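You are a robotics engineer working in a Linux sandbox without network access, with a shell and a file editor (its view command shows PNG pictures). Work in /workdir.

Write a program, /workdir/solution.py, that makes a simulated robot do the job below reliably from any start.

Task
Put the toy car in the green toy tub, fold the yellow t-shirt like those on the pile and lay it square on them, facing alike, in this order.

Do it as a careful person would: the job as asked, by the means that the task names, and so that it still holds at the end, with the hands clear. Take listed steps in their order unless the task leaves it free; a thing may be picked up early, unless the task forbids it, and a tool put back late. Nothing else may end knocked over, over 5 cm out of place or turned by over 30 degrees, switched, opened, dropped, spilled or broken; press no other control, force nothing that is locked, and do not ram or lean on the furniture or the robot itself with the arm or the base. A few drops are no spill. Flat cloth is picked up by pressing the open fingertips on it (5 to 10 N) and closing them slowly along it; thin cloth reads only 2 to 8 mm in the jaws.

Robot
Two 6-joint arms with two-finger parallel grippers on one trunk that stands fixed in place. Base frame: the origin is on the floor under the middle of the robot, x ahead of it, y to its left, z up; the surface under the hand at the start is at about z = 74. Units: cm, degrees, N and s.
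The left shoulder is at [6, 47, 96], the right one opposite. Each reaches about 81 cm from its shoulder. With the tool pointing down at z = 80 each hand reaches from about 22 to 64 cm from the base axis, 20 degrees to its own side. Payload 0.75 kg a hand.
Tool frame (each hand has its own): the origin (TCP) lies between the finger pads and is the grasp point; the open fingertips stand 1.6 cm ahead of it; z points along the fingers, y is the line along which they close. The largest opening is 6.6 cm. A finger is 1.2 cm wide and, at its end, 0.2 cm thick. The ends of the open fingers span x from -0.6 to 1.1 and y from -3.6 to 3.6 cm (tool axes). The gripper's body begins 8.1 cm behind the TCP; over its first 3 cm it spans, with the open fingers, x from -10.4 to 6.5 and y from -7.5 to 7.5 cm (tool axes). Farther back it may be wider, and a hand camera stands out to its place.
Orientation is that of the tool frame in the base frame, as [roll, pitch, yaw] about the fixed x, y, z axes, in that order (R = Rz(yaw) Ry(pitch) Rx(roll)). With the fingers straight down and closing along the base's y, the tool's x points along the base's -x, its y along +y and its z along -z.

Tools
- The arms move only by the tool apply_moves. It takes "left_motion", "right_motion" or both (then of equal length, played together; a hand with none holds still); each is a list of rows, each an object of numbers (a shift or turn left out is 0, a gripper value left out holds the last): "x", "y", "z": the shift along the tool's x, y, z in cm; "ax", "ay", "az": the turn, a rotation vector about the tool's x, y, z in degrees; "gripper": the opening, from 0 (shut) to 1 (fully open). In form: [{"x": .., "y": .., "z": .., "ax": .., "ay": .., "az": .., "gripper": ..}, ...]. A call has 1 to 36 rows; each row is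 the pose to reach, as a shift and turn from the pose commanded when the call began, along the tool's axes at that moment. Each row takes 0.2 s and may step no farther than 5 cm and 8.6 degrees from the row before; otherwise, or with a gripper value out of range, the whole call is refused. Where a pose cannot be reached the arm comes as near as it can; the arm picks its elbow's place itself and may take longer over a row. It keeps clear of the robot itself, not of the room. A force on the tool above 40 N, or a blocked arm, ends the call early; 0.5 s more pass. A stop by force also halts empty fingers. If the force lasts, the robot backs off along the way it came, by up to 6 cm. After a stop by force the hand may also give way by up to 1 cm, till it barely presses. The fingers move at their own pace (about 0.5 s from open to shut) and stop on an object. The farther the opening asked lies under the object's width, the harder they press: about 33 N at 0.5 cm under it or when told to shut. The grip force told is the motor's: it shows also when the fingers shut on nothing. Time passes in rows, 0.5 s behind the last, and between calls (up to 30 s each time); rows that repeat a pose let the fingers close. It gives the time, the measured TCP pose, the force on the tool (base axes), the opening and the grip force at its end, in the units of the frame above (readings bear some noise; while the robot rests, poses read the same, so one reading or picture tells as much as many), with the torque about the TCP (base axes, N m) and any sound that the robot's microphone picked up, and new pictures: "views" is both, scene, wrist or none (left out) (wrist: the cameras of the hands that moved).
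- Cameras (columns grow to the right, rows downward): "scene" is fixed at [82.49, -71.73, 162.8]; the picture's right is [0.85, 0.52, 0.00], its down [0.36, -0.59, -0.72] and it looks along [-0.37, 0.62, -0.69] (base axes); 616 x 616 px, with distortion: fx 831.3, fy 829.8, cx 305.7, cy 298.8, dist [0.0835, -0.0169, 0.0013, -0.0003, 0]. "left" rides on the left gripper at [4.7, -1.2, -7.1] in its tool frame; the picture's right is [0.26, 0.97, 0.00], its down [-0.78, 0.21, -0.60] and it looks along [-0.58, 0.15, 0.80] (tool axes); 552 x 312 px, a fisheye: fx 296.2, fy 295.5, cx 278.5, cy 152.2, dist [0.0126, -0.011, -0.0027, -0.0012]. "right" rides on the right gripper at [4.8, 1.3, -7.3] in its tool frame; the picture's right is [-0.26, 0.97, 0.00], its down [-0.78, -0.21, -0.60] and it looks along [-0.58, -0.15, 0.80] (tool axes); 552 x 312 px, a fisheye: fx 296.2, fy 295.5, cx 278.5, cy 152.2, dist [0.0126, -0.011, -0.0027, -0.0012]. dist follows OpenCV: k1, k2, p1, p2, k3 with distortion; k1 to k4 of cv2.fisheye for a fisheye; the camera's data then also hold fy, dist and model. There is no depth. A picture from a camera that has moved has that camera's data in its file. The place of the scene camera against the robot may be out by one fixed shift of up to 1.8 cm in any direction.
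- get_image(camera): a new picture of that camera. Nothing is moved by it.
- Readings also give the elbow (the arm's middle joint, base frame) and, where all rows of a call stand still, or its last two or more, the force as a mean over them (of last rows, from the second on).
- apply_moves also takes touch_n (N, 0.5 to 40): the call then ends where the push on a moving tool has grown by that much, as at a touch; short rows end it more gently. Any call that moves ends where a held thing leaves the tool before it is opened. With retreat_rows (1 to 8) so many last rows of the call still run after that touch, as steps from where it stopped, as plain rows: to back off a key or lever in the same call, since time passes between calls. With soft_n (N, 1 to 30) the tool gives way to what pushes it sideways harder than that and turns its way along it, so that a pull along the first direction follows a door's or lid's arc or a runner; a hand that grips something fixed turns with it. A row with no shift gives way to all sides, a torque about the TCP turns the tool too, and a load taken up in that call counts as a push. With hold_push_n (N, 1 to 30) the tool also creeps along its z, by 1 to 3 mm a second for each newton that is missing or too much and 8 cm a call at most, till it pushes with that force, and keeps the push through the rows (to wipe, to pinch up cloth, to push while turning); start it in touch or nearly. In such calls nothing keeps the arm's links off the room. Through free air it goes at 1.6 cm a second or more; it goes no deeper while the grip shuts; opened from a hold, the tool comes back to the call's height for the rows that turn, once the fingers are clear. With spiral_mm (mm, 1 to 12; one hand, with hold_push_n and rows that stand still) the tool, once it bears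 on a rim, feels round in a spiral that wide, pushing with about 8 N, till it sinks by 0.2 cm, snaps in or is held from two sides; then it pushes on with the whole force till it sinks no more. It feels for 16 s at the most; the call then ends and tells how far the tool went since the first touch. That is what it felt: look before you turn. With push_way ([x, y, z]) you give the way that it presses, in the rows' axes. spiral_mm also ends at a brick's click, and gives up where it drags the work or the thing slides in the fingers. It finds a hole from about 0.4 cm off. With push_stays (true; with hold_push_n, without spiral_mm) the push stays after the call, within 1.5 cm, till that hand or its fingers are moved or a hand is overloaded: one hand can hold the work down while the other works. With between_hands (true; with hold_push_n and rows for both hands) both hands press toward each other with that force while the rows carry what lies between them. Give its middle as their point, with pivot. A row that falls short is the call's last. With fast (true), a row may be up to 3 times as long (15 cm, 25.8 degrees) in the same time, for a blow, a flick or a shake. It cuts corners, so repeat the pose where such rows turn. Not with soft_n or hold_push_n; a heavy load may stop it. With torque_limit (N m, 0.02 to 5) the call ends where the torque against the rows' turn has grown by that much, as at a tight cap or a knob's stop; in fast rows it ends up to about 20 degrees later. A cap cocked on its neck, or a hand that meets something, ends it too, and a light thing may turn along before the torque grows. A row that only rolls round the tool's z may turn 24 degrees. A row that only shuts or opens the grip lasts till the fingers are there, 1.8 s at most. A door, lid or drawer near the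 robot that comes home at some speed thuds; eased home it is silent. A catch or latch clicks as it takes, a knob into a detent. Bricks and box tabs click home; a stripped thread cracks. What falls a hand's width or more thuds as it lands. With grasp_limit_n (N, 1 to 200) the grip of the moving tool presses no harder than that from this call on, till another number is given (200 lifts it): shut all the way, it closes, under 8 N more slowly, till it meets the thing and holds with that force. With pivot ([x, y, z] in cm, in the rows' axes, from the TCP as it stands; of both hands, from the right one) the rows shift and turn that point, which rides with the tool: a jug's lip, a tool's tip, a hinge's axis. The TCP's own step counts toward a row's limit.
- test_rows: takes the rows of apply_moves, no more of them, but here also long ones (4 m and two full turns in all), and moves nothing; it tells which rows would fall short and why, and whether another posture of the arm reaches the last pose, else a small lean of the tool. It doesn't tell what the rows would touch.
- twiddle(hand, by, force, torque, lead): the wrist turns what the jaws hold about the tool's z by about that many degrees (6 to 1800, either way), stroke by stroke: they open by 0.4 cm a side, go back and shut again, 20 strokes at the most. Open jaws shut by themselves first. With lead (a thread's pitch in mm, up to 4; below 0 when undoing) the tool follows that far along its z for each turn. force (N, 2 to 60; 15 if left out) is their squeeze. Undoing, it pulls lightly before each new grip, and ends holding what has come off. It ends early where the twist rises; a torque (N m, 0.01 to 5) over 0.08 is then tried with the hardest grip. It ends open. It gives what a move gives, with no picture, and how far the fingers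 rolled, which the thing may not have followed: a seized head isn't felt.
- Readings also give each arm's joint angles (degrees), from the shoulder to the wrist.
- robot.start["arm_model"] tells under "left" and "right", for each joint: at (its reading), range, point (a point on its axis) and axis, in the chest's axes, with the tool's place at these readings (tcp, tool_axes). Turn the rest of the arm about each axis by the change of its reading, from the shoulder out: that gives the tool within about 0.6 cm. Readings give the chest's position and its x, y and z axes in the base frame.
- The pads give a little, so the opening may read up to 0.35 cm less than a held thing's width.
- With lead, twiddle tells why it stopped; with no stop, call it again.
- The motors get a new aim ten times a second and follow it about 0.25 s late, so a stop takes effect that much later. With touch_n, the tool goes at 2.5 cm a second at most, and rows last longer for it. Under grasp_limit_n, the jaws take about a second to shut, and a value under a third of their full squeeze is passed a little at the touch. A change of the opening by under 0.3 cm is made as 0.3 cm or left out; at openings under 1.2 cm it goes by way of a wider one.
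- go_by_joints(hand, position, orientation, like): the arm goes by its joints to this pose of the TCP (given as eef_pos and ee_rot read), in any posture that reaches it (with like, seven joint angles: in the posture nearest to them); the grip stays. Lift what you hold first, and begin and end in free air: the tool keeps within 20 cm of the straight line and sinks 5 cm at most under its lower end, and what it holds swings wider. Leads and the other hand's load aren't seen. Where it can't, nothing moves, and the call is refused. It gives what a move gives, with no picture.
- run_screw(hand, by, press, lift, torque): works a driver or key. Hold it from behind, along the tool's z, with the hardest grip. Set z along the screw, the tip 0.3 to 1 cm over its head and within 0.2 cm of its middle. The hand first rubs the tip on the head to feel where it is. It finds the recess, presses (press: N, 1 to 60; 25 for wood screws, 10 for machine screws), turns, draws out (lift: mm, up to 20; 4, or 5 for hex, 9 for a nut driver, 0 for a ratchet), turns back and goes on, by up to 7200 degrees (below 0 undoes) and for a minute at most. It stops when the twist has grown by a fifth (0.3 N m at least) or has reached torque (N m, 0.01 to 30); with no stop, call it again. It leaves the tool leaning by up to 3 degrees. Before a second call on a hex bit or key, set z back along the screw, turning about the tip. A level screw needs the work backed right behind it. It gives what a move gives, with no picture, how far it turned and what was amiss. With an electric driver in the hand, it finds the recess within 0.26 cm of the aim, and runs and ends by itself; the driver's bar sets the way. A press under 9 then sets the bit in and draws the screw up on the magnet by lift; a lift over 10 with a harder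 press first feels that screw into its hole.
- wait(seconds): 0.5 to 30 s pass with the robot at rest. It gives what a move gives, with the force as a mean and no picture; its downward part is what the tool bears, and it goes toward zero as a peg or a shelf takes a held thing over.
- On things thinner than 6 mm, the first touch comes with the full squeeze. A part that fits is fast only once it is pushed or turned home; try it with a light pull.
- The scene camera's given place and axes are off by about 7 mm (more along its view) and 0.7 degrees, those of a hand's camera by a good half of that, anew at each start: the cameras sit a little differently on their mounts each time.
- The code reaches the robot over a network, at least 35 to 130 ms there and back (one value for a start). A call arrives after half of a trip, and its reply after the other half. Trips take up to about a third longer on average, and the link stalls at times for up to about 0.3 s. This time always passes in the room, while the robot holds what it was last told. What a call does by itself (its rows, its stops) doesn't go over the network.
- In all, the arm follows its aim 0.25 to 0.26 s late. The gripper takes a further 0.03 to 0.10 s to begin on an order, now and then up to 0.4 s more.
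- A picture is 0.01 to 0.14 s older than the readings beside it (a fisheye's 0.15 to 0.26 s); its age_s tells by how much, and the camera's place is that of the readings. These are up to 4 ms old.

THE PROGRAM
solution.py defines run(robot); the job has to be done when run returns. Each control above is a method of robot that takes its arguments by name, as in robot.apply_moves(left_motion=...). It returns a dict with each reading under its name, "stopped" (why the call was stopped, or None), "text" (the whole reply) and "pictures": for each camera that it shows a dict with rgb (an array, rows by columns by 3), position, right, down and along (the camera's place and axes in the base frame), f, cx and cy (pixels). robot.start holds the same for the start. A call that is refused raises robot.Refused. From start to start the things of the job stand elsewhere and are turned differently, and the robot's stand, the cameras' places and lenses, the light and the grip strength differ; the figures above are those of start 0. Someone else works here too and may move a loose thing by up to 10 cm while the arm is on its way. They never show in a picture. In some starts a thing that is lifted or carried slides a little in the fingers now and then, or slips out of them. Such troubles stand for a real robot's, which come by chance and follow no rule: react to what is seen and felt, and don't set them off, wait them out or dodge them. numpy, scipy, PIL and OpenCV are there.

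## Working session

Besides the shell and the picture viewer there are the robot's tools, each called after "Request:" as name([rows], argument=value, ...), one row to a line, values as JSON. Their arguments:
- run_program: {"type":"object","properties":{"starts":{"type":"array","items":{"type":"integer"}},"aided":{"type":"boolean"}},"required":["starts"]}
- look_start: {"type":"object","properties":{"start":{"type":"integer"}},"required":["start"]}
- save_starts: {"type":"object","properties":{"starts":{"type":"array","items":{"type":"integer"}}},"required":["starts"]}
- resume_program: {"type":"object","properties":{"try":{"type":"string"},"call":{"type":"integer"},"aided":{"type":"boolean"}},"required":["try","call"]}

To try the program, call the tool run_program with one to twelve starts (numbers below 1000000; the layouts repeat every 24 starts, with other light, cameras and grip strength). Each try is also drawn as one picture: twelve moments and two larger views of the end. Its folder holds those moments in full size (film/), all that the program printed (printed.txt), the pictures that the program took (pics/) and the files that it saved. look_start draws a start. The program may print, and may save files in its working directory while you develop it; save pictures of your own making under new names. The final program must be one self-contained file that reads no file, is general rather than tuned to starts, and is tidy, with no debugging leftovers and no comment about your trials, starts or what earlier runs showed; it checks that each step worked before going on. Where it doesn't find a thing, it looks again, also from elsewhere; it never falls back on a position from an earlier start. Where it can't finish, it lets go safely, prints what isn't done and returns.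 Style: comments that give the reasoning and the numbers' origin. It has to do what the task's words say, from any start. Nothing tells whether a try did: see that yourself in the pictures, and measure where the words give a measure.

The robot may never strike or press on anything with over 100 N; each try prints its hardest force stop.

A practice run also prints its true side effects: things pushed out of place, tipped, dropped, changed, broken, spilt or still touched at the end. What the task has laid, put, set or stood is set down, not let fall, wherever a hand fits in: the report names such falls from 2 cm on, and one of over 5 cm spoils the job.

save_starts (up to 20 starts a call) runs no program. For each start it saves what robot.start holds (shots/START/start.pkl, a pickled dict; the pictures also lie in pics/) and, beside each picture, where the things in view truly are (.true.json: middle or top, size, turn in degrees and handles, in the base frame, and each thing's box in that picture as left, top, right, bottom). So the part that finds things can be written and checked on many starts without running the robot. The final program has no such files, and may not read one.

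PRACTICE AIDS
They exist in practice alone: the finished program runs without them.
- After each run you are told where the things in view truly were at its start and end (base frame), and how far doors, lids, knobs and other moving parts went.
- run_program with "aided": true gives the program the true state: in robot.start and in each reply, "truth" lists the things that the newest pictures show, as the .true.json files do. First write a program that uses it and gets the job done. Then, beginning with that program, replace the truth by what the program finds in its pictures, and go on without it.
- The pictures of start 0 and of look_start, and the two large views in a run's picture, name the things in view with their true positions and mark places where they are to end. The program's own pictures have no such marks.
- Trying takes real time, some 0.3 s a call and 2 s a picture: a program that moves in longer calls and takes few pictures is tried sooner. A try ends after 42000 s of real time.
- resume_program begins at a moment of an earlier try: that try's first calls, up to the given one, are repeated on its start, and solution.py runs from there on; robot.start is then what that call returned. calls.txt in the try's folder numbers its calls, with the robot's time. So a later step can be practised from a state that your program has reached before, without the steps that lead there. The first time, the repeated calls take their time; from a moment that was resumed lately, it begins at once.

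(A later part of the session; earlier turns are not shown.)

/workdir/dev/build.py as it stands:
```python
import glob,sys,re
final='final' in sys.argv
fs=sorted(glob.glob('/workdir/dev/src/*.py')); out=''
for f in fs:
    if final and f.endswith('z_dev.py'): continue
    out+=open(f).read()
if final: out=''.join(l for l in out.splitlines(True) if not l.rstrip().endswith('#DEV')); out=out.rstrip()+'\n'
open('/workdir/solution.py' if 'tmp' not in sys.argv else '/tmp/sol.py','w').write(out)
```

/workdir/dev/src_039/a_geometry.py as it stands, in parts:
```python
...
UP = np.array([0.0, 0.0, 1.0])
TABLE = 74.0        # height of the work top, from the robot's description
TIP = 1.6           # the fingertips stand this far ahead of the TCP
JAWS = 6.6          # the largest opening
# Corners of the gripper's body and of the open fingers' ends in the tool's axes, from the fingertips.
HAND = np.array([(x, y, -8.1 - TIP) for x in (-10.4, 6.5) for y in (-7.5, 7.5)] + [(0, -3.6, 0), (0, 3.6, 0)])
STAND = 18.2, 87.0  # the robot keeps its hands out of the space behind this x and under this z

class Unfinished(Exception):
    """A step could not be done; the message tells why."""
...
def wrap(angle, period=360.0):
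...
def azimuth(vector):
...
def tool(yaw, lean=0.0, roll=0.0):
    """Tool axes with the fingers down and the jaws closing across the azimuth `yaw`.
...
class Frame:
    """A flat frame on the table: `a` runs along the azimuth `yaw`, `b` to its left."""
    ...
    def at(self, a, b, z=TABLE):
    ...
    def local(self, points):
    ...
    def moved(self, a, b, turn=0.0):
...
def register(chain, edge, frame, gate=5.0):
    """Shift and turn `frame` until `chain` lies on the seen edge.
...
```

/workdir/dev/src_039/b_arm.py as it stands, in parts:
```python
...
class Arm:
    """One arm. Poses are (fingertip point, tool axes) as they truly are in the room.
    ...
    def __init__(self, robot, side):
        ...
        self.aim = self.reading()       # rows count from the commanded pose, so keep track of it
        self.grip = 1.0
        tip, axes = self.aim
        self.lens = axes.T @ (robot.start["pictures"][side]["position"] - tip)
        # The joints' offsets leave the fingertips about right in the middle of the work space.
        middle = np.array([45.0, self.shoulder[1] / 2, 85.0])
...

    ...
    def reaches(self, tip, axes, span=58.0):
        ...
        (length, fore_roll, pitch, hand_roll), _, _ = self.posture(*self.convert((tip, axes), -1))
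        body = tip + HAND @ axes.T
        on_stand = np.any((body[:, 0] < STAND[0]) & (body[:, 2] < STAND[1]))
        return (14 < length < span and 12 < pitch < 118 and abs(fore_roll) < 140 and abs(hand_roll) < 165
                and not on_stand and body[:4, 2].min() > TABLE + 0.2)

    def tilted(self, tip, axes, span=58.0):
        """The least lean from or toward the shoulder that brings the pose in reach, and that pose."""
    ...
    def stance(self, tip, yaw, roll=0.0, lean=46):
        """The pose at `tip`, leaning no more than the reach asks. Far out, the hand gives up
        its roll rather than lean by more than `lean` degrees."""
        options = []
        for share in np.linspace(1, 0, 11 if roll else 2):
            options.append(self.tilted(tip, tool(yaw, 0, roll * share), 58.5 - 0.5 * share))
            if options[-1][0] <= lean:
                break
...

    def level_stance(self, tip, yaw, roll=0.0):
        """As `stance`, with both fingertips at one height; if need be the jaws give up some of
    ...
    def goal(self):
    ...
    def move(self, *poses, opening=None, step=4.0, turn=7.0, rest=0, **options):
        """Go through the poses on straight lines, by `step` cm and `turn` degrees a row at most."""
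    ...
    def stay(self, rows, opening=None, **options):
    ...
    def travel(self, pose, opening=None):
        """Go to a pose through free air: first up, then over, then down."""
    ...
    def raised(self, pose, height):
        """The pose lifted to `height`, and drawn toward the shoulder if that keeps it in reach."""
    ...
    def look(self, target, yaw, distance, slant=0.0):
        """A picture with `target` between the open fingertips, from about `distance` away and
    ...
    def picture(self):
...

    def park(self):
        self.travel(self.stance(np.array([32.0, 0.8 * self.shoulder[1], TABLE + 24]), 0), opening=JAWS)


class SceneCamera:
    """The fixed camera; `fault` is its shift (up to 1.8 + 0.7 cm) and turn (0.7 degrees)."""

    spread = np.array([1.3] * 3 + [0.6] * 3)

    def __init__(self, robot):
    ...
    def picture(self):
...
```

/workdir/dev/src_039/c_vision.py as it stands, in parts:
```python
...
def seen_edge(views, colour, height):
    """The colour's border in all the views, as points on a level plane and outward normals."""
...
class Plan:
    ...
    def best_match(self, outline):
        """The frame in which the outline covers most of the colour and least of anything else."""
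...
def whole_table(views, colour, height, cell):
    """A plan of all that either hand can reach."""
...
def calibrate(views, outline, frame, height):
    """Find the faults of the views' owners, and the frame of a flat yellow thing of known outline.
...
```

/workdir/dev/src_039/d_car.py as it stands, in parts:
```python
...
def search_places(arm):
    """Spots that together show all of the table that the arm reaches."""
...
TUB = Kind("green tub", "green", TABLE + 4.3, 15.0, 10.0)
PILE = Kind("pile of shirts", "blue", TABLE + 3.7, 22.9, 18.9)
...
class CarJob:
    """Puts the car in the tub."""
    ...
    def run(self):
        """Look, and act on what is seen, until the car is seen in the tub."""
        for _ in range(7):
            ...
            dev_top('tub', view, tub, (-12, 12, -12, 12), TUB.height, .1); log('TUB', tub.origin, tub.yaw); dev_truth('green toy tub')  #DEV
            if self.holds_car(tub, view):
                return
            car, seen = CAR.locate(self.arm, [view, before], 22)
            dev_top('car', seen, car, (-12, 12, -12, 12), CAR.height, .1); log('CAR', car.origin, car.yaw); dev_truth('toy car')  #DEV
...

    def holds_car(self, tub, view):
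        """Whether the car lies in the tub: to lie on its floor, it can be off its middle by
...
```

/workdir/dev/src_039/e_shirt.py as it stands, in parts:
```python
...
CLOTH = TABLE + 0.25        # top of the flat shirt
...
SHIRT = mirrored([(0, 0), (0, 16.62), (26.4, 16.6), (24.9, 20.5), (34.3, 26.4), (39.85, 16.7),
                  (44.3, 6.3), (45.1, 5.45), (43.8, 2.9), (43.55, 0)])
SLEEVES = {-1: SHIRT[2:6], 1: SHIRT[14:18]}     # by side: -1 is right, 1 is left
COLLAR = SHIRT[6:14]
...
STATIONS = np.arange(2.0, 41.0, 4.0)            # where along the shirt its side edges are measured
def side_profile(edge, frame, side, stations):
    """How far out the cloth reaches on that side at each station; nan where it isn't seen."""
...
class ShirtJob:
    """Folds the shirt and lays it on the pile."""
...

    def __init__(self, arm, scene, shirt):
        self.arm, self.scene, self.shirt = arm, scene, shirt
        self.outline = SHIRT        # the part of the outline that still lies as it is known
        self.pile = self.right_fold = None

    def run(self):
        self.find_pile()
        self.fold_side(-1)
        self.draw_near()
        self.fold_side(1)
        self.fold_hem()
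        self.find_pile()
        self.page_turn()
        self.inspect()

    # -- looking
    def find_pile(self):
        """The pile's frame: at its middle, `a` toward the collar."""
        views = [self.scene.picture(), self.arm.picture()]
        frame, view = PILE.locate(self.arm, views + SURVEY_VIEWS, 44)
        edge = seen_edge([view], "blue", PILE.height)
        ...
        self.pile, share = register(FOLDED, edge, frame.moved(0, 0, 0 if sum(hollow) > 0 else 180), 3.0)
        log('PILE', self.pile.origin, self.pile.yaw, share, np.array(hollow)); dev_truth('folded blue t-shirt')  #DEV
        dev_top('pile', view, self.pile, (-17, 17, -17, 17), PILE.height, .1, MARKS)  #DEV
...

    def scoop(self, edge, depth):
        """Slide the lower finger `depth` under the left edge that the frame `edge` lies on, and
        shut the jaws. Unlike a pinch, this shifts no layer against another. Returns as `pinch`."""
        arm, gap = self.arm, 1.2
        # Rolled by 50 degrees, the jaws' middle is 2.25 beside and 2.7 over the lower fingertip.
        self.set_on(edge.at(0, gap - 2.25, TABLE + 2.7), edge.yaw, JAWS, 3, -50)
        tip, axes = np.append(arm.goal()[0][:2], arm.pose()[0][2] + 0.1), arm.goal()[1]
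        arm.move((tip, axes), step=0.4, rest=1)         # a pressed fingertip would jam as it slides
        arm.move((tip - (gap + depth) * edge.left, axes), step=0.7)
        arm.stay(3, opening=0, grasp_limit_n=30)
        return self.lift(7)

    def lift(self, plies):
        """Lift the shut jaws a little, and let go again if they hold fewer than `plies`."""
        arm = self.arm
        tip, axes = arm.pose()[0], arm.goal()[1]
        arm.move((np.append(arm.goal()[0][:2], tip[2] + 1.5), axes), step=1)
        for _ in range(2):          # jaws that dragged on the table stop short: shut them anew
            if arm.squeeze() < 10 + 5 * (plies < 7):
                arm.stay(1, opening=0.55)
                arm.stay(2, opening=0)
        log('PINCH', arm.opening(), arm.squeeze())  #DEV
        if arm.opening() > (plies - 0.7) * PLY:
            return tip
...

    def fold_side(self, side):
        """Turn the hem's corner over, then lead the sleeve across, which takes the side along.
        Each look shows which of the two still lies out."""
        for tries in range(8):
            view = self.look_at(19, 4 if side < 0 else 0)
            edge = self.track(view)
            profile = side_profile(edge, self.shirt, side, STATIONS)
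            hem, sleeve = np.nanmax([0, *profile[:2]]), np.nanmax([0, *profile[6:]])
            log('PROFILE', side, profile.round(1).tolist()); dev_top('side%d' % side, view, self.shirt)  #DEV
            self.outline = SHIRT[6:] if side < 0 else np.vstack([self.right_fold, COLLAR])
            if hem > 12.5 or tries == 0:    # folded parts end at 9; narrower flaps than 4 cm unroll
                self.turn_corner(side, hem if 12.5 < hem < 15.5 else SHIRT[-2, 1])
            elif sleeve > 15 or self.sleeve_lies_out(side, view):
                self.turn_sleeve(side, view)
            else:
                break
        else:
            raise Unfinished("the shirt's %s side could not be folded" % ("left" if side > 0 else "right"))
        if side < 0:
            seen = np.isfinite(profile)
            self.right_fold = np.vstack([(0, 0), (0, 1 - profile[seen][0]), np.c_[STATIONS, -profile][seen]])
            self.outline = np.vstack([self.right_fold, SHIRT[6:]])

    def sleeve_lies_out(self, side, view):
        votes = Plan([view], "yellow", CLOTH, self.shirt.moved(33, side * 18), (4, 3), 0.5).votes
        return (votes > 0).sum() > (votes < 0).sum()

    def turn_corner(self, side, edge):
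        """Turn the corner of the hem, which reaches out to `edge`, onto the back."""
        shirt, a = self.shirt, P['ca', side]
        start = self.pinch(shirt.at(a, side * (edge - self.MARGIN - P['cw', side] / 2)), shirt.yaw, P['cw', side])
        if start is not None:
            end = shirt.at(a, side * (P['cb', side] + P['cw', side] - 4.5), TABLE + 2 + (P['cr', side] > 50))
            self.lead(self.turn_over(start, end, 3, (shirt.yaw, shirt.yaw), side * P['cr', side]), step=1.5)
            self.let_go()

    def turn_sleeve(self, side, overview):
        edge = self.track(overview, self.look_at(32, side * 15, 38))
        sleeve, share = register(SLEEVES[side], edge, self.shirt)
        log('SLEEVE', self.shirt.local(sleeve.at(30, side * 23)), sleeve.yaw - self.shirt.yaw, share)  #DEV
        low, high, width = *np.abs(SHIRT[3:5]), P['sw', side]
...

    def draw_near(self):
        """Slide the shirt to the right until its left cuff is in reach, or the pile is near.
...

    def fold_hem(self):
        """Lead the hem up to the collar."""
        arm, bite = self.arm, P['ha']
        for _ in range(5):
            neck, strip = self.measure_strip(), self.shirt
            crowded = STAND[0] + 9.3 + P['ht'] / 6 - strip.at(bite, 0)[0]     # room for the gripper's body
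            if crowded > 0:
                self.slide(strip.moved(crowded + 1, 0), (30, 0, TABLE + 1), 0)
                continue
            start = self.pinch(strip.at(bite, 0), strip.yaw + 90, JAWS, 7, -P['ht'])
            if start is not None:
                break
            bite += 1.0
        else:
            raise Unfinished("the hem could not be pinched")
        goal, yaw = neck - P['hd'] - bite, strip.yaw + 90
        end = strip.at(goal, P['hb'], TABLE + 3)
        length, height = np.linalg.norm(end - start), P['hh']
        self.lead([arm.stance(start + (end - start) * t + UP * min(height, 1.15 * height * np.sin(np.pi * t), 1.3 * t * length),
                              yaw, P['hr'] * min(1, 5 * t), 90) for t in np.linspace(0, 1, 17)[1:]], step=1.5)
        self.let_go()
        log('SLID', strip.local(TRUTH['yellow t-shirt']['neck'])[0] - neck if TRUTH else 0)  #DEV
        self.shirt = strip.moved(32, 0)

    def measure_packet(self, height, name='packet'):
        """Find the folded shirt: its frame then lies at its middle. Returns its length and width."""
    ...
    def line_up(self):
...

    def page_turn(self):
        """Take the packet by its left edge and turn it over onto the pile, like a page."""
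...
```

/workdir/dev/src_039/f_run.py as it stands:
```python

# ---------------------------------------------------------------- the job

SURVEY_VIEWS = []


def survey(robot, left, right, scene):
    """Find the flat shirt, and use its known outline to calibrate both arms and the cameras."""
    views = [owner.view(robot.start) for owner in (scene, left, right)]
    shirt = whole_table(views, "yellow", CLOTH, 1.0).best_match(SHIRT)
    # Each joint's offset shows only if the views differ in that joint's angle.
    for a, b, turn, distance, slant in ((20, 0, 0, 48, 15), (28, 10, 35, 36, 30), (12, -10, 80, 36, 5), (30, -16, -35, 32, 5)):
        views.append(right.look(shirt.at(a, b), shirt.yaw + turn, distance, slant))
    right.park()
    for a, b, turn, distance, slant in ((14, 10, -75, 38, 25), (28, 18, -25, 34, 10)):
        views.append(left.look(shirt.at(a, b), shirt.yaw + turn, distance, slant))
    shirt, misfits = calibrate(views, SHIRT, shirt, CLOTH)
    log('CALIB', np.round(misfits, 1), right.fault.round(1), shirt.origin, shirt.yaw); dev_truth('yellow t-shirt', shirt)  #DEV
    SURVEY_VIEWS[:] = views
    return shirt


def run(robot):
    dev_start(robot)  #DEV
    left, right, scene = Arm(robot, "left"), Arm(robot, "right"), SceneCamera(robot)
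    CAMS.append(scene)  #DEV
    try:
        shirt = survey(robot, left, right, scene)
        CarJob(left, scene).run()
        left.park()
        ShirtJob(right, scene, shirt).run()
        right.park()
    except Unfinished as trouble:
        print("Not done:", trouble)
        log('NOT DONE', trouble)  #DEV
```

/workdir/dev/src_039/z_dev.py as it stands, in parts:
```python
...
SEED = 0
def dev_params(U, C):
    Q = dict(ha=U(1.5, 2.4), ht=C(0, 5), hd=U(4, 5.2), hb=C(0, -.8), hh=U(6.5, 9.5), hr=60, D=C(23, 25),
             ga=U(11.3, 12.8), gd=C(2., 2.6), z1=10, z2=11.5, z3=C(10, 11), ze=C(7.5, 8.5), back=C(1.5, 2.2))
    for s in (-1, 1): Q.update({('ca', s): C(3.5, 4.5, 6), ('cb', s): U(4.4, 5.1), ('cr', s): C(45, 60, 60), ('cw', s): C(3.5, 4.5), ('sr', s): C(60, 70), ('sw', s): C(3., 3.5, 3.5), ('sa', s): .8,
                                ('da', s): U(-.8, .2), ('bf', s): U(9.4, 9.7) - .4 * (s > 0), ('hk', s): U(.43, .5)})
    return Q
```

View /workdir/dev/s.jpg

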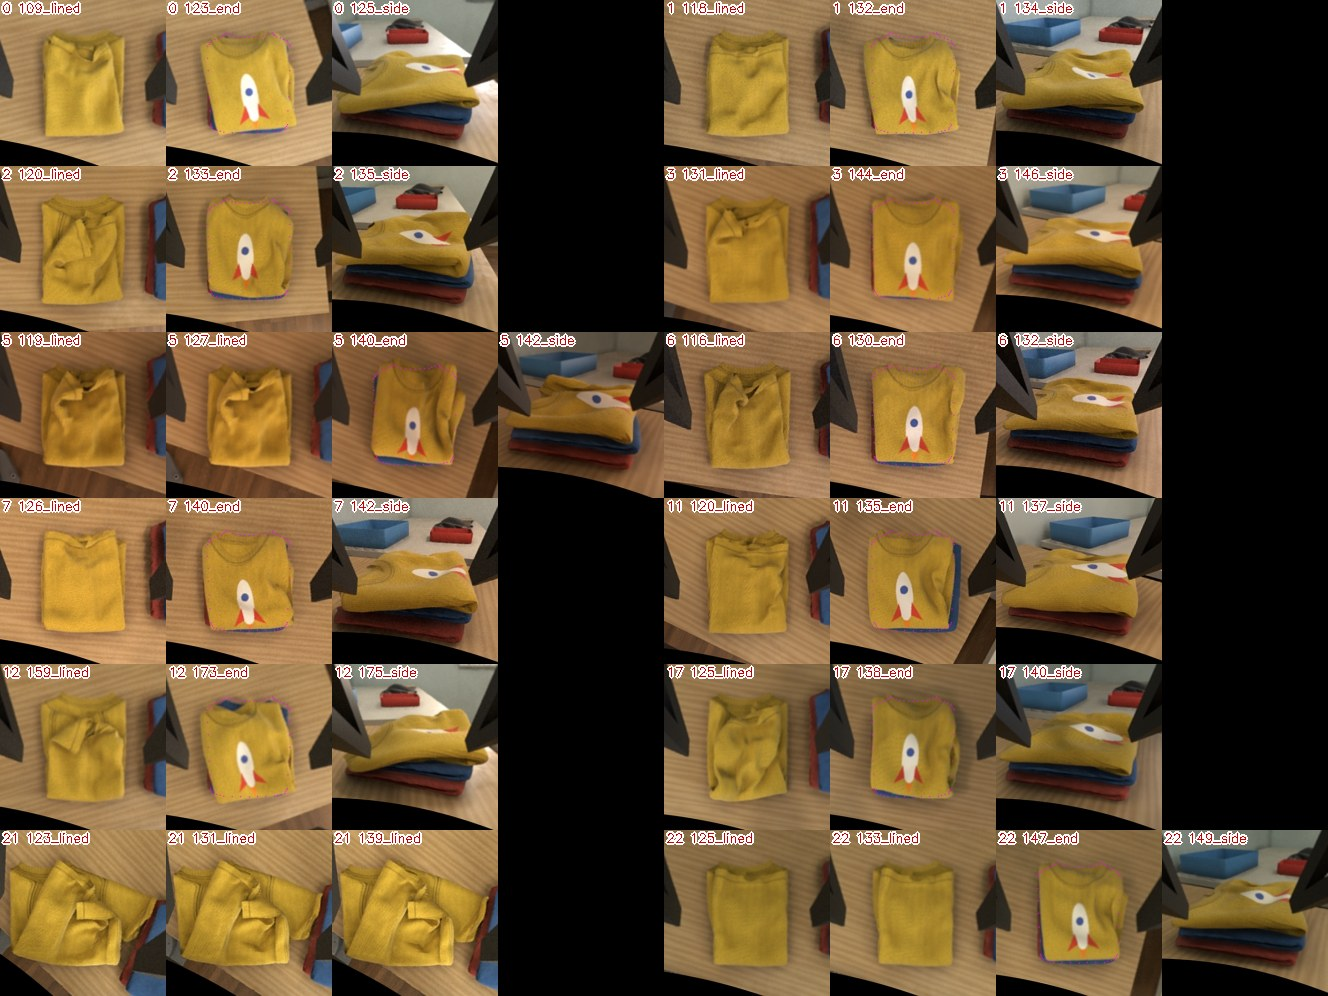

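```bash
cd /workdir && for s in 7 11; do grep -nE "^PILE|TRUTH folded blue|^PACKET|^LINE|^DRAG|page_turn" runs/039_start$s/log.txt | cut -c1-150; done
```

```text
37:PILE [ 57.24 -56.14] 4.89 1.0 [0.63 0.19]
38:  TRUTH folded blue t-shirt {'centre': [58.2, -56.0, 77.1], 'size': [18.9, 22.9, 2.1], 'yaw': -86.0, 'tilt': 0}
80:DRAG needed 11.62 room 14.18
92:DRAG needed -1.37 room 2.24
152:PILE [ 55.89 -59.16] 1.21 1.0 [-0.17 -0.6 ]
153:  TRUTH folded blue t-shirt {'centre': [57.0, -59.1, 77.1], 'size': [18.9, 22.9, 2.1], 'yaw': -89.0, 'tilt': 0}
155:PACKET [ 64.81 -31.37] 3.89 size 22.12 18.37
158:LINE [9.65 2.6 ] 2.68
167:PACKET [ 54.54 -34.46] 1.21 size 21.97 18.35
170:LINE [-0.61 -0.28] -0.0
174:130 scoop<page_turn r 257.6 [ 54.3 -27.3  75.9] err [ 0.4  0.5 -0. ] F [14.1, 10.4, -0.9] op 6.55 0.1  
175:131 scoop<page_turn r 259.2 [ 54.3 -30.5  75.9] err [-0.2  2.5 -0. ] F [10.2, 13.6, 0.2] op 6.59 0.1  
176:132 scoop<page_turn r 260.8 [ 54.3 -30.5  75.9] err [ 0.3  0.4 -0. ] F [1.5, 0.0, -0.4] op 0.52 32.5  
180:134 lead<page_turn r 269.6 [ 57.6 -67.3  82.6] err [ 0.2  1.3 -0.5] F [-16.1, 10.8, 1.4] op 0.49 33.2  
181:135 lead<page_turn r 270.5 [ 57.7 -65.2  82.9] err [ 0.1  0.8 -0.5] F [-15.6, 11.5, 2.0] op 0.49 32.5  
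183:136 page_turn<run r 271.9 [ 57.6 -63.8  83.7] err [-0.   0.6 -1.6] F [18.1, -12.0, -3.4] op 4.0 0.1  
184:137 page_turn<run r 273.8 [ 55.7 -67.1  89.7] err [ 0.1  0.9 -2.1] F [-0.4, 1.6, -5.3] op 4.0 0.1  
186:PACKET [ 56.21 -59.05] 3.21 size 21.11 19.38
190:  TRUTH folded blue t-shirt {'centre': [57.0, -59.1, 77.1], 'size': [18.9, 22.9, 2.1], 'yaw': -89.0, 'tilt': 0}
37:PILE [ 47.57 -73.59] 27.63 1.0 [0.62 0.16]
38:  TRUTH folded blue t-shirt {'centre': [48.4, -73.4, 77.1], 'size': [18.9, 22.9, 2.1], 'yaw': -63.0, 'tilt': 0}
78:DRAG needed -12.4 room 17.9
146:PILE [ 47.56 -73.6 ] 27.66 0.97 [0.64 0.21]
147:  TRUTH folded blue t-shirt {'centre': [48.4, -73.4, 77.1], 'size': [18.9, 22.9, 2.1], 'yaw': -63.0, 'tilt': 0}
149:PACKET [ 57.82 -29.21] 6.98 size 21.93 17.75
152:LINE [29.94 11.55] -20.69
161:PACKET [ 36.37 -53.51] 25.66 size 22.41 17.83
164:LINE [-0.58 -0.01] -2.0
168:124 scoop<page_turn r 243.2 [ 33.6 -47.4  77.1] err [0.1 0.2 0.3] F [2.3, 0.6, -7.8] op 6.57 0.1  
169:125 scoop<page_turn r 245.0 [ 35.3 -50.8  77.1] err [0.2 0.6 0.4] F [3.2, 4.1, -6.9] op 6.57 0.0  
170:126 scoop<page_turn r 251.1 [ 35.3 -50.8  77.1] err [0.2 0.5 0.4] F [1.6, 3.0, 0.2] op 0.75 5.8  
176:130 lead<page_turn r 262.0 [ 51.3 -77.2  81.4] err [ 0.1  0.7 -0.7] F [11.5, -6.3, -0.8] op 0.6 23.2  
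178:131 page_turn<run r 263.4 [ 50.5 -75.8  81.6] err [-0.4  0.5 -1.3] F [15.1, -11.6, -3.4] op 4.0 0.0  
179:132 page_turn<run r 265.4 [ 50.  -77.6  87.6] err [-0.1  1.1 -1.6] F [2.4, -0.4, -4.6] op 4.0 0.0  
181:PACKET [ 47.45 -73.08] 26.66 size 20.86 18.61
185:  TRUTH folded blue t-shirt {'centre': [49.4, -75.2, 77.1], 'size': [18.9, 22.9, 2.1], 'yaw': -64.0, 'tilt': 0}
```

```bash
cd /workdir && python3 - <<'EOF'
import re
def sub(path, old, new):
    s=open(path).read(); assert s.count(old)==1,(path,old[:60],s.count(old)); open(path,'w').write(s.replace(old,new))
A='dev/src/a_geometry.py'; B='dev/src/b_arm.py'; D='dev/src/d_car.py'; E='dev/src/e_shirt.py'; F='dev/src/f_run.py'; Z='dev/src/z_dev.py'
sub(A,'''# Corners of the gripper's body and of the open fingers' ends in the tool's axes, from the fingertips.
HAND = np.array([(x, y, -8.1 - TIP) for x in (-10.4, 6.5) for y in (-7.5, 7.5)] + [(0, -3.6, 0), (0, 3.6, 0)])
''','''# The front of the gripper's body and the ends of the open fingers, in tool axes from the fingertips.
BODY = np.array([(x, y, -8.1 - TIP) for x in (-10.4, -2, 6.5) for y in (-7.5, 7.5)])
HAND = np.vstack([BODY, [(0, -3.6, 0), (0, 3.6, 0)]])
''')
sub(B,'''        body = tip + HAND @ axes.T
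        on_stand = np.any((body[:, 0] < STAND[0]) & (body[:, 2] < STAND[1]))
        return (14 < length < span and 12 < pitch < 118 and abs(fore_roll) < 140 and abs(hand_roll) < 165
                and not on_stand and body[:4, 2].min() > TABLE + 0.2)
''','''        hand = tip + HAND @ axes.T
        on_stand = np.any((hand[:, 0] < STAND[0]) & (hand[:, 2] < STAND[1]))
        return (14 < length < span and 12 < pitch < 118 and abs(fore_roll) < 140 and abs(hand_roll) < 165
                and not on_stand and (tip + BODY @ axes.T)[:, 2].min() > TABLE + 0.2)

    def bumps(self, tip, axes):
        """Whether the gripper's body comes within 4 cm of an obstacle's sides and 1 cm of its top."""
        body = tip + BODY @ axes.T
        return any(np.any(np.all(np.abs(frame.local(body)) < [kind.length / 2 + 4, kind.width / 2 + 4], axis=1)
                          & (body[:, 2] < kind.height + 1.5))
                   for kind, frame in self.obstacles.items())
''')
sub(B,'''        self.grip = 1.0
        tip, axes = self.aim
''','''        self.grip = 1.0
        self.obstacles = {}             # the frames of things to keep clear of, by their kind
        tip, axes = self.aim
''')
sub(B,'''        """The pose at `tip`, leaning no more than the reach asks. Far out, the hand gives up
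        its roll rather than lean by more than `lean` degrees."""
        options = []
        for share in np.linspace(1, 0, 11 if roll else 2):
            options.append(self.tilted(tip, tool(yaw, 0, roll * share), 58.5 - 0.5 * share))
''','''        """The pose at `tip`, leaning no more than the reach asks. The hand gives up its roll
        rather than lean by more than `lean` degrees, or bump into something."""
        options = []
        for share in np.linspace(1, 0, 11 if roll else 2):
            cost, pose = self.tilted(tip, tool(yaw, 0, roll * share), 58.5 - 0.5 * share)
            options.append((cost + 100 * bool(pose and self.bumps(*pose)), pose))
''')
sub(B,'''    def park(self):
        self.travel(self.stance(np.array([32.0, 0.8 * self.shoulder[1], TABLE + 24]), 0), opening=JAWS)
''','''    def park(self):
        """Set down what the jaws may still hold, and go out of the way."""
        if self.grip == 0:
            tip, axes = self.goal()
            self.move((np.append(tip[:2], TABLE + 1.5), axes), step=0.5, touch_n=12)
            self.stay(3, opening=self.opening() + 2)
        self.travel(self.stance(np.array([32.0, 0.8 * self.shoulder[1], TABLE + 24]), 0), opening=JAWS)
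''')
sub(D,'''until the car is seen in the tub."""''','''until the car is seen in the tub. Returns the tub's frame."""''')
sub(D,'''            if self.holds_car(tub, view):
                return
''','''            if self.holds_car(tub, view):
                return tub
''')
open(F,'w').write('''

# ---------------------------------------------------------------- the job

def calibration_views(left, right, shirt):
    """Views of the shirt from many sides: a joint's offset shows only if they differ in its angle."""
    stops = {right: ((20, 0, 0, 48, 15), (28, 10, 35, 36, 30), (12, -10, 80, 36, 5), (30, -16, -35, 32, 5)),
             left: ((14, 10, -75, 38, 25), (28, 18, -25, 34, 10))}
    views = []
    for arm, other in ((right, None), (left, right)):
        if other:
            other.park()
        views += [arm.look(shirt.at(a, b), shirt.yaw + turn, distance, slant)
                  for a, b, turn, distance, slant in stops[arm]]
    return views


def survey(robot, left, right, scene):
    """Find the flat shirt, and use its known outline to calibrate both arms and the cameras.

    Returns the shirt's frame and the views.
    """
    views = [owner.view(robot.start) for owner in (scene, left, right)]
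    for place in search_places(right):
        plan = whole_table(views, "yellow", CLOTH, 1.0)
        if (plan.votes > 0).sum() > 400:        # a quarter of the flat shirt
            shirt = plan.best_match(SHIRT)
            views += calibration_views(left, right, shirt)
            shirt, misfits = calibrate(views, SHIRT, shirt, CLOTH)
            log('CALIB', np.round(misfits, 1), right.fault.round(1), shirt.origin, shirt.yaw); dev_truth('yellow t-shirt', shirt)  #DEV
            if np.median(misfits) < 2:          # a true fit leaves about half a pixel
                return shirt, views
            left.fault, right.fault, scene.fault = (0 * owner.fault for owner in (left, right, scene))
        left.park()
        views = [scene.picture(), right.look(np.append(place, CLOTH), 0, 50)]
    raise Unfinished("the flat shirt was not found")


def run(robot):
    dev_start(robot)  #DEV
    left, right, scene = Arm(robot, "left"), Arm(robot, "right"), SceneCamera(robot)
    CAMS.append(scene)  #DEV
    left_to_do = "putting the car in the tub, folding the shirt and laying it on the pile"
    try:
        shirt, views = survey(robot, left, right, scene)
        right.obstacles[TUB] = CarJob(left, scene).run()
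        left_to_do = "folding the shirt and laying it on the pile"
        left.park()
        job = ShirtJob(right, scene, shirt, views)
        job.fold()
        left_to_do = "laying the folded shirt square on the pile"
        job.lay()
    except (Unfinished, robot.Refused) as trouble:
        print("Not done: %s (%s)" % (left_to_do, trouble))
        log('NOT DONE', trouble)  #DEV
    for arm in (right, left):
        try:
            arm.park()
        except (Unfinished, robot.Refused) as trouble:
            print("The %s hand could not be moved clear (%s)" % (arm.side, trouble))
''')
sub(E,'''    def __init__(self, arm, scene, shirt):
        self.arm, self.scene, self.shirt = arm, scene, shirt
        self.outline = SHIRT        # the part of the outline that still lies as it is known
        self.pile = self.right_fold = None

    def run(self):
        self.find_pile()
        self.fold_side(-1)
        self.draw_near()
        self.fold_side(1)
        self.fold_hem()
        self.find_pile()
        self.page_turn()
        self.inspect()
''','''    def __init__(self, arm, scene, shirt, views):
        self.arm, self.scene, self.shirt, self.views = arm, scene, shirt, views
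        self.outline = SHIRT        # the part of the outline that still lies as it is known
        self.pile = self.right_fold = None

    def fold(self):
        self.find_pile()
        self.fold_side(-1)
        self.draw_near()
        self.fold_side(1)
        self.fold_hem()

    def lay(self):
        self.find_pile()
        self.put_on_pile()
        self.square_up()
''')
sub(E,'views + SURVEY_VIEWS, 44)','views + self.views, 44)')
sub(E,'''        log('PILE', self.pile.origin''','''        self.arm.obstacles[PILE] = self.pile
        log('PILE', self.pile.origin''')
s=open(E).read()
i=s.index('    def scoop(self'); j=s.index('    def lift(self')
s=s[:i]+'''    def scoop(self, edge, depth):
        """Slide the lower finger `depth` under the left edge that the frame `edge` lies on, and
        shut the jaws. Unlike a pinch, this hardly shifts the layers. Returns as `pinch`."""
        arm, gap = self.arm, 1.2
        # Rolled by 55 degrees, the jaws' middle is 2.0 beside and 2.9 over the lower fingertip.
        self.set_on(edge.at(0, gap - 2.0, TABLE + 2.9), edge.yaw, JAWS, 3, -55)
        tip, axes = np.append(arm.goal()[0][:2], arm.pose()[0][2] + 0.25), arm.goal()[1]
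        lower = -np.sign(axes[2, 1]) * axes[:, 1]
        arm.move((tip, axes), step=0.4, rest=1)
        tip = tip - (gap + depth) * edge.left
        for _ in range(4):          # a fingertip that bears on the table sticks: ease it off until it slides
            arm.move((tip, axes), step=0.7)
            log('LOW', edge.local(arm.pose()[0] + 3.5 * lower))  #DEV
            if edge.local(arm.pose()[0] + 3.5 * lower)[1] < 1.0 - depth:
                break
            tip = tip + 0.3 * UP
        # The hand follows the upper finger part of its way, lest the lower one plough the cloth up.
        for opening in np.linspace(JAWS, 0, 7)[1:]:
            arm.move((tip + P['still'] * (JAWS - opening) / 2 * lower + 0.4 * UP, axes), opening=opening, grasp_limit_n=30)
        arm.stay(3, opening=0, grasp_limit_n=30)
        return self.lift(7)

'''+s[j:]
i=s.index('    def fold_side(self'); j=s.index('    def draw_near(self')
s=s[:i]+'''    def fold_side(self, side):
        """Turn the hem's corner over, then lead the sleeve across, which takes the side along.
        Each look shows which of the two still lies out."""
        corner_tries = sleeve_tries = 0
        for _ in range(9):
            views = [self.look_at(19, 4 if side < 0 else 0)]
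            profile = side_profile(self.track(*views), self.shirt, side, STATIONS)
            if sleeve_tries and np.isnan(profile[6:]).sum() > 1:        # a finger hides the sleeve
                views.append(self.look_at(32, side * 15, 38))
                profile = side_profile(self.track(*views), self.shirt, side, STATIONS)
            hem, sleeve = np.nanmax([0, *profile[:2]]), np.nanmax([0, *profile[6:]])
            log('PROFILE', side, profile.round(1).tolist()); dev_top('side%d' % side, views[0], self.shirt)  #DEV
            self.outline = SHIRT[6:] if side < 0 else np.vstack([self.right_fold, COLLAR])
            # Folded parts end at 9, and flaps narrower than 4 cm unroll. A wider pinch misses less.
            if hem > 12.5 or not corner_tries:
                edge = hem if 12.5 < hem < 15.5 else SHIRT[-2, 1]
                self.turn_corner(side, edge, min(JAWS, P['cw', side] + 0.7 * corner_tries))
                corner_tries += 1
            elif not 0 < sleeve < 15 or not sleeve_tries:
                self.turn_sleeve(side, views[0], min(JAWS, P['sw', side] + 0.7 * sleeve_tries))
                sleeve_tries += 1
            else:
                break
        else:
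            raise Unfinished("the shirt's %s side could not be folded" % ("left" if side > 0 else "right"))
        if side < 0:
            seen = np.isfinite(profile)
            self.right_fold = np.vstack([(0, 0), (0, 1 - profile[seen][0]), np.c_[STATIONS, -profile][seen]])
            self.outline = np.vstack([self.right_fold, SHIRT[6:]])

    def turn_corner(self, side, edge, opening):
        """Turn the corner of the hem, which reaches out to `edge`, onto the back."""
        shirt, a = self.shirt, P['ca', side]
        start = self.pinch(shirt.at(a, side * (edge - self.MARGIN - opening / 2)), shirt.yaw, opening)
        if start is not None:
            end = shirt.at(a, side * (P['cb', side] + opening - 4.5), TABLE + 3)
            self.lead(self.turn_over(start, end, 3, (shirt.yaw, shirt.yaw), side * 60), step=1.5)
            self.let_go()

    def turn_sleeve(self, side, overview, opening):
        edge = self.track(overview, self.look_at(32, side * 15, 38))
        sleeve, share = register(SLEEVES[side], edge, self.shirt)
        log('SLEEVE', self.shirt.local(sleeve.at(30, side * 23)), sleeve.yaw - self.shirt.yaw, share)  #DEV
        low, high = np.abs(SHIRT[3:5])
        for along in np.arange(0.8, 0.35, -0.05):       # nearer the armpit if the arm is too short
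            cuff = Frame(low + along * (high - low), azimuth(high - low))
            grasp, inner = cuff.at(0, -self.MARGIN - opening / 2), cuff.at(0, -self.MARGIN - opening)
            point = sleeve.at(grasp[0], side * grasp[1])
            if np.linalg.norm((point - self.arm.shoulder)[:2]) < self.REACH + 1:
                break
        log('ALONG', along, np.linalg.norm((point - self.arm.shoulder)[:2]))  #DEV
        start = self.pinch(point, sleeve.yaw + side * cuff.yaw, opening)
        if start is not None:
            end = self.shirt.at(inner[0] - 0.3, side * (2 * P['bf', side] - inner[1]), TABLE + 3.6)
            yaws = self.shirt.yaw + side * cuff.yaw * np.array([1, -1])
            self.lead(self.turn_over(start, end, 0.23 * np.linalg.norm(end - start), yaws, side * 60))
            self.let_go()

'''+s[j:]
i=s.index('    def fold_hem(self'); j=s.index('    def measure_packet(self')
s=s[:i]+'''    def fold_hem(self):
        """Lead the hem up to the collar."""
        arm, bite = self.arm, P['ha']
        for _ in range(6):
            neck, strip = self.measure_strip(), self.shirt
            if neck < 30:
                self.shirt = strip.moved(neck / 2, 0)
                return
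            crowded = STAND[0] + 10.1 - strip.at(bite, 0)[0]        # room for the gripper's body
            if crowded > 0:
                self.slide(strip.moved(crowded + 1, 0), (30, 0, TABLE + 1), 0)
                continue
            start = self.pinch(strip.at(bite, P['hl']), strip.yaw + 90, JAWS, 7, -5)
            if start is not None:
                end = strip.at(neck - P['hd'] - bite, P['hl'] + P['hb'], TABLE + 3)
                shares = np.linspace(0, 1, 17)[1:]
                heights = np.minimum(P['hh'] * np.minimum(1, 1.15 * np.sin(np.pi * shares)), 1.3 * shares * np.linalg.norm(end - start))
                self.lead([arm.stance(start + (end - start) * t + height * UP, strip.yaw + 90, 60 * min(1, 5 * t), 90)
                           for t, height in zip(shares, heights)], step=1.5)
                self.let_go()
                log('SLID', strip.local(TRUTH['yellow t-shirt']['neck'])[0] - neck if TRUTH else 0)  #DEV
            bite += 1.0
        raise Unfinished("the hem could not be folded up")

'''+s[j:]
i=s.index('    def page_turn(self')
s=s[:i]+'''    def put_on_pile(self):
        for depth in P['gd'] + np.array([0, 1, 1.5, 2]):        # the deeper the grip, the more it creases
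            length, width = self.line_up()
            edge = self.shirt.moved(P['ga'] - length / 2, width / 2)
            start = self.scoop(edge, depth)
            if start is not None and self.page_turn(start, width / 2 + edge.local(start)[1]):
                return
        raise Unfinished("the folded shirt could not be taken up")

    def page_turn(self, start, offset):
        """Turn the packet, held `offset` left of its middle, over onto the pile, like a page.
        Returns whether it got there."""
        arm, pile = self.arm, self.pile
        a, b = pile.local(start)
        far = -offset - P['over']
        marks = [(b, 4.5, -40), (b - 4, 8.5, 10), (b - 12, 10, 55), (6, 11.5, 55), (-1, 11, 55),
                 (far, 8.5, 55), (far + P['back'], 7.5, 55)]
        way = []
        for k, (b, height, roll) in enumerate(marks):
            tip = pile.at(a + (P['ga'] - 11.2 - a) * min(1, k / 3), b, TABLE + height)
            # Fingers that can't roll so far out press the cloth down on the pile, so they stay higher.
            lost = abs(roll - np.degrees(np.arcsin(arm.stance(tip, pile.yaw, roll, 8)[1][:, 2] @ pile.left)))
            way.append(arm.stance(tip + 1.3 * lost / 55 * UP, pile.yaw, roll, 8))
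        log('ROLLS', [round(np.degrees(np.arcsin(w[1][:, 2] @ pile.left))) for w in way], 'offset', offset)  #DEV
        arrived = self.lead(way, step=1.5) or pile.local(arm.pose()[0])[1] < 0
        log('END off', pile.local(arm.pose()[0]), arm.pose()[0][2] - TABLE, arm.opening())  #DEV
        # The lower finger stays where it is as the jaws open, lest it drag the lower half out.
        tip, axes = arm.goal()
        tip = tip + 1.6 * np.sign(axes[2, 1]) * axes[:, 1]
        arm.move((tip, axes), opening=4.0, step=1.2, rest=2)
        arm.move(*[arm.raised((tip - out * pile.left, axes), tip[2] + up) for out, up in ((3, 0.5), (4, 6))], step=1.5)
        return arrived

    def square_up(self):
        """Stroke the upper half sideways until its collar end lies over the pile's, and check the result."""
        pile, top = self.pile, TABLE + 5.2
        for strokes_left in (2, 1, 0):
            self.shirt = pile
            length, width = self.measure_packet(top, 'laid')
            corners = pile.local([self.shirt.at(a * length / 2, b * width / 2) for a in (-1, 1) for b in (-1, 1)])
            view = self.arm.picture()
            edge = seen_edge([view], "yellow", top)
            left, right = (np.nanmean(side_profile(edge, pile, side, np.array([3.0, 6.5]))) for side in (1, -1))
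            log('RESULT', pile.local(self.shirt.origin), wrap(self.shirt.yaw - pile.yaw), 'size', length, width, 'corners', (np.abs(corners) - [11, 9]).round(1).tolist(), 'LR', left, right); dev_truth('folded blue t-shirt')  #DEV
            dev_top('end', view, pile, (-18, 18, -18, 18), TABLE + 5.2, .1, MARKS)  #DEV
            dev_side('side', self.arm.look(pile.at(0, 0, TABLE + 5), pile.yaw - 70, 30, 66), pile.at(0, 0, TABLE + 4), 16)  #DEV
            off = (left - right) / 2
            if not strokes_left or not abs(off) > P['tol']:
                break
            self.stroke(-np.sign(off), min(4.5, 1.5 + 1.7 * abs(off)))

    def stroke(self, side, length):
        """Draw the open fingertips lightly toward that side of the pile, 1.4 over its top."""
        def pose(b, height):
            return self.arm.level_stance(self.pile.at(1.5, side * b, TABLE + height), self.pile.yaw + 90)

        self.arm.travel(pose(4, 10), opening=JAWS)
        self.arm.move(pose(4, 7.5), step=1.5, rest=1)
        sag = TABLE + 7.5 - self.arm.pose()[0][2]
        self.arm.move(pose(4, 5.6 + sag), step=1.0, rest=1)
        log('STROKE', side, length, sag, self.arm.pose()[0][2] - TABLE)  #DEV
        self.arm.move(pose(4 + length, 5.6 + sag), step=0.8)
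        log('STROKE', self.pile.local(self.arm.pose()[0]), self.arm.pose()[0][2] - TABLE)  #DEV
        self.arm.move(pose(4 + length, 11), step=1.5)
'''
open(E,'w').write(s)
s=open(Z).read(); i=s.index('def dev_params')
open(Z,'w').write(s[:i]+'''def dev_params(U, C):
    Q = dict(ha=U(2.0, 2.5), hl=C(0, .6), hd=U(5.8, 7), hb=C(0, -.6), hh=U(9.3, 11), D=24,
             ga=U(11.3, 12.8), gd=C(1.5, 1.5, 1.9), still=C(.6, .6, .9), over=2.2, back=2.2, tol=.5)
    for s in (-1, 1): Q.update({('ca', s): C(3.5, 4.5, 6), ('cb', s): U(4.4, 5.1), ('cw', s): 4.5, ('sw', s): 3.5, ('bf', s): U(9.4, 9.7) - .4 * (s > 0)})
    return Q
''')
EOF
python3 dev/build.py && dev/fk.sh 'NOT DONE|ROLLS'
```

```text
0 t 229 stage 6  ROLLS [-33, 10, 55, 55, 55, 55, 55] offset 6.51 
1 t 246 stage 6  ROLLS [-40, 10, 55, 55, 53, 29, 35] offset 6.67 
2 t 230 stage 6  ROLLS [-40, 10, 55, 55, 55, 55, 55] offset 6.11 
3 t 254 stage 6  ROLLS [-40, 10, 55, 55, 52, 27, 34] offset 6.52 
4 t 252 stage 6  ROLLS [-40, 10, 55, 55, 55, 55, 55] offset 6.5 
5 t 248 stage 6  ROLLS [-40, 10, 55, 55, 40, 18, 23] offset 6.51 
6 t 245 stage 6  ROLLS [-40, 10, 55, 47, 23, 1, 7] offset 7.09 
7 t 240 stage 6  ROLLS [-37, 10, 55, 55, 47, 24, 30] offset 7.07 
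8 t 245 stage 6  ROLLS [-40, 10, 55, 55, 55, 55, 55] offset 6.1 
9 t 232 stage 6  ROLLS [-40, 10, 55, 55, 55, 55, 55] offset 6.5 
10 t 247 stage 6  ROLLS [-40, 10, 55, 55, 55, 45, 52] offset 7.07 
11 t 248 stage 6  ROLLS [-40, 10, 55, 45, 22, 0, 7] offset 6.68 
12 t 261 stage 6  ROLLS [-28, 10, 55, 55, 55, 55, 55] offset 6.08 
13 t 245 stage 6  ROLLS [-40, 10, 55, 55, 55, 47, 54] offset 6.52 
14 t 252 stage 6  ROLLS [-40, 10, 55, 55, 52, 28, 34] offset 6.52 
15 t 244 stage 6  ROLLS [-40, 10, 55, 55, 55, 55, 55] offset 6.11 
16 t 242 stage 6  ROLLS [-40, 10, 55, 55, 55, 55, 55] offset 7.09 
17 t 243 stage 6  ROLLS [-40, 10, 55, 55, 46, 19, 29] offset 6.68 
18 t 249 stage 6  ROLLS [-40, 10, 55, 55, 55, 51, 55] offset 7.08 
19 t 257 stage 6  ROLLS [-40, 10, 55, 55, 55, 55, 55] offset 6.51 
20 t 243 stage 6  ROLLS [-40, 10, 55, 55, 55, 55, 55] offset 6.52 
21 t 260 stage 6  ROLLS [-40, 10, 55, 55, 55, 55, 55] offset 7.07 
22 t 238 stage 6  ROLLS [-40, 10, 55, 55, 33, 11, 18] offset 6.51 
23 t 245 stage 6  ROLLS [-40, 10, 55, 55, 55, 55, 55] offset 6.5 
```

```bash
cd /workdir && python3 - <<'EOF'
p='dev/src/e_shirt.py'; s=open(p).read()
s=s.replace("sag = TABLE + 7.5 - self.arm.pose()[0][2]","sag = np.clip(TABLE + 7.5 - self.arm.pose()[0][2], -0.3, 1.5)")
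open(p,'w').write(s)
EOF
python3 dev/build.py; cp -r dev/src dev/src_043
```

```text
(no output)
```

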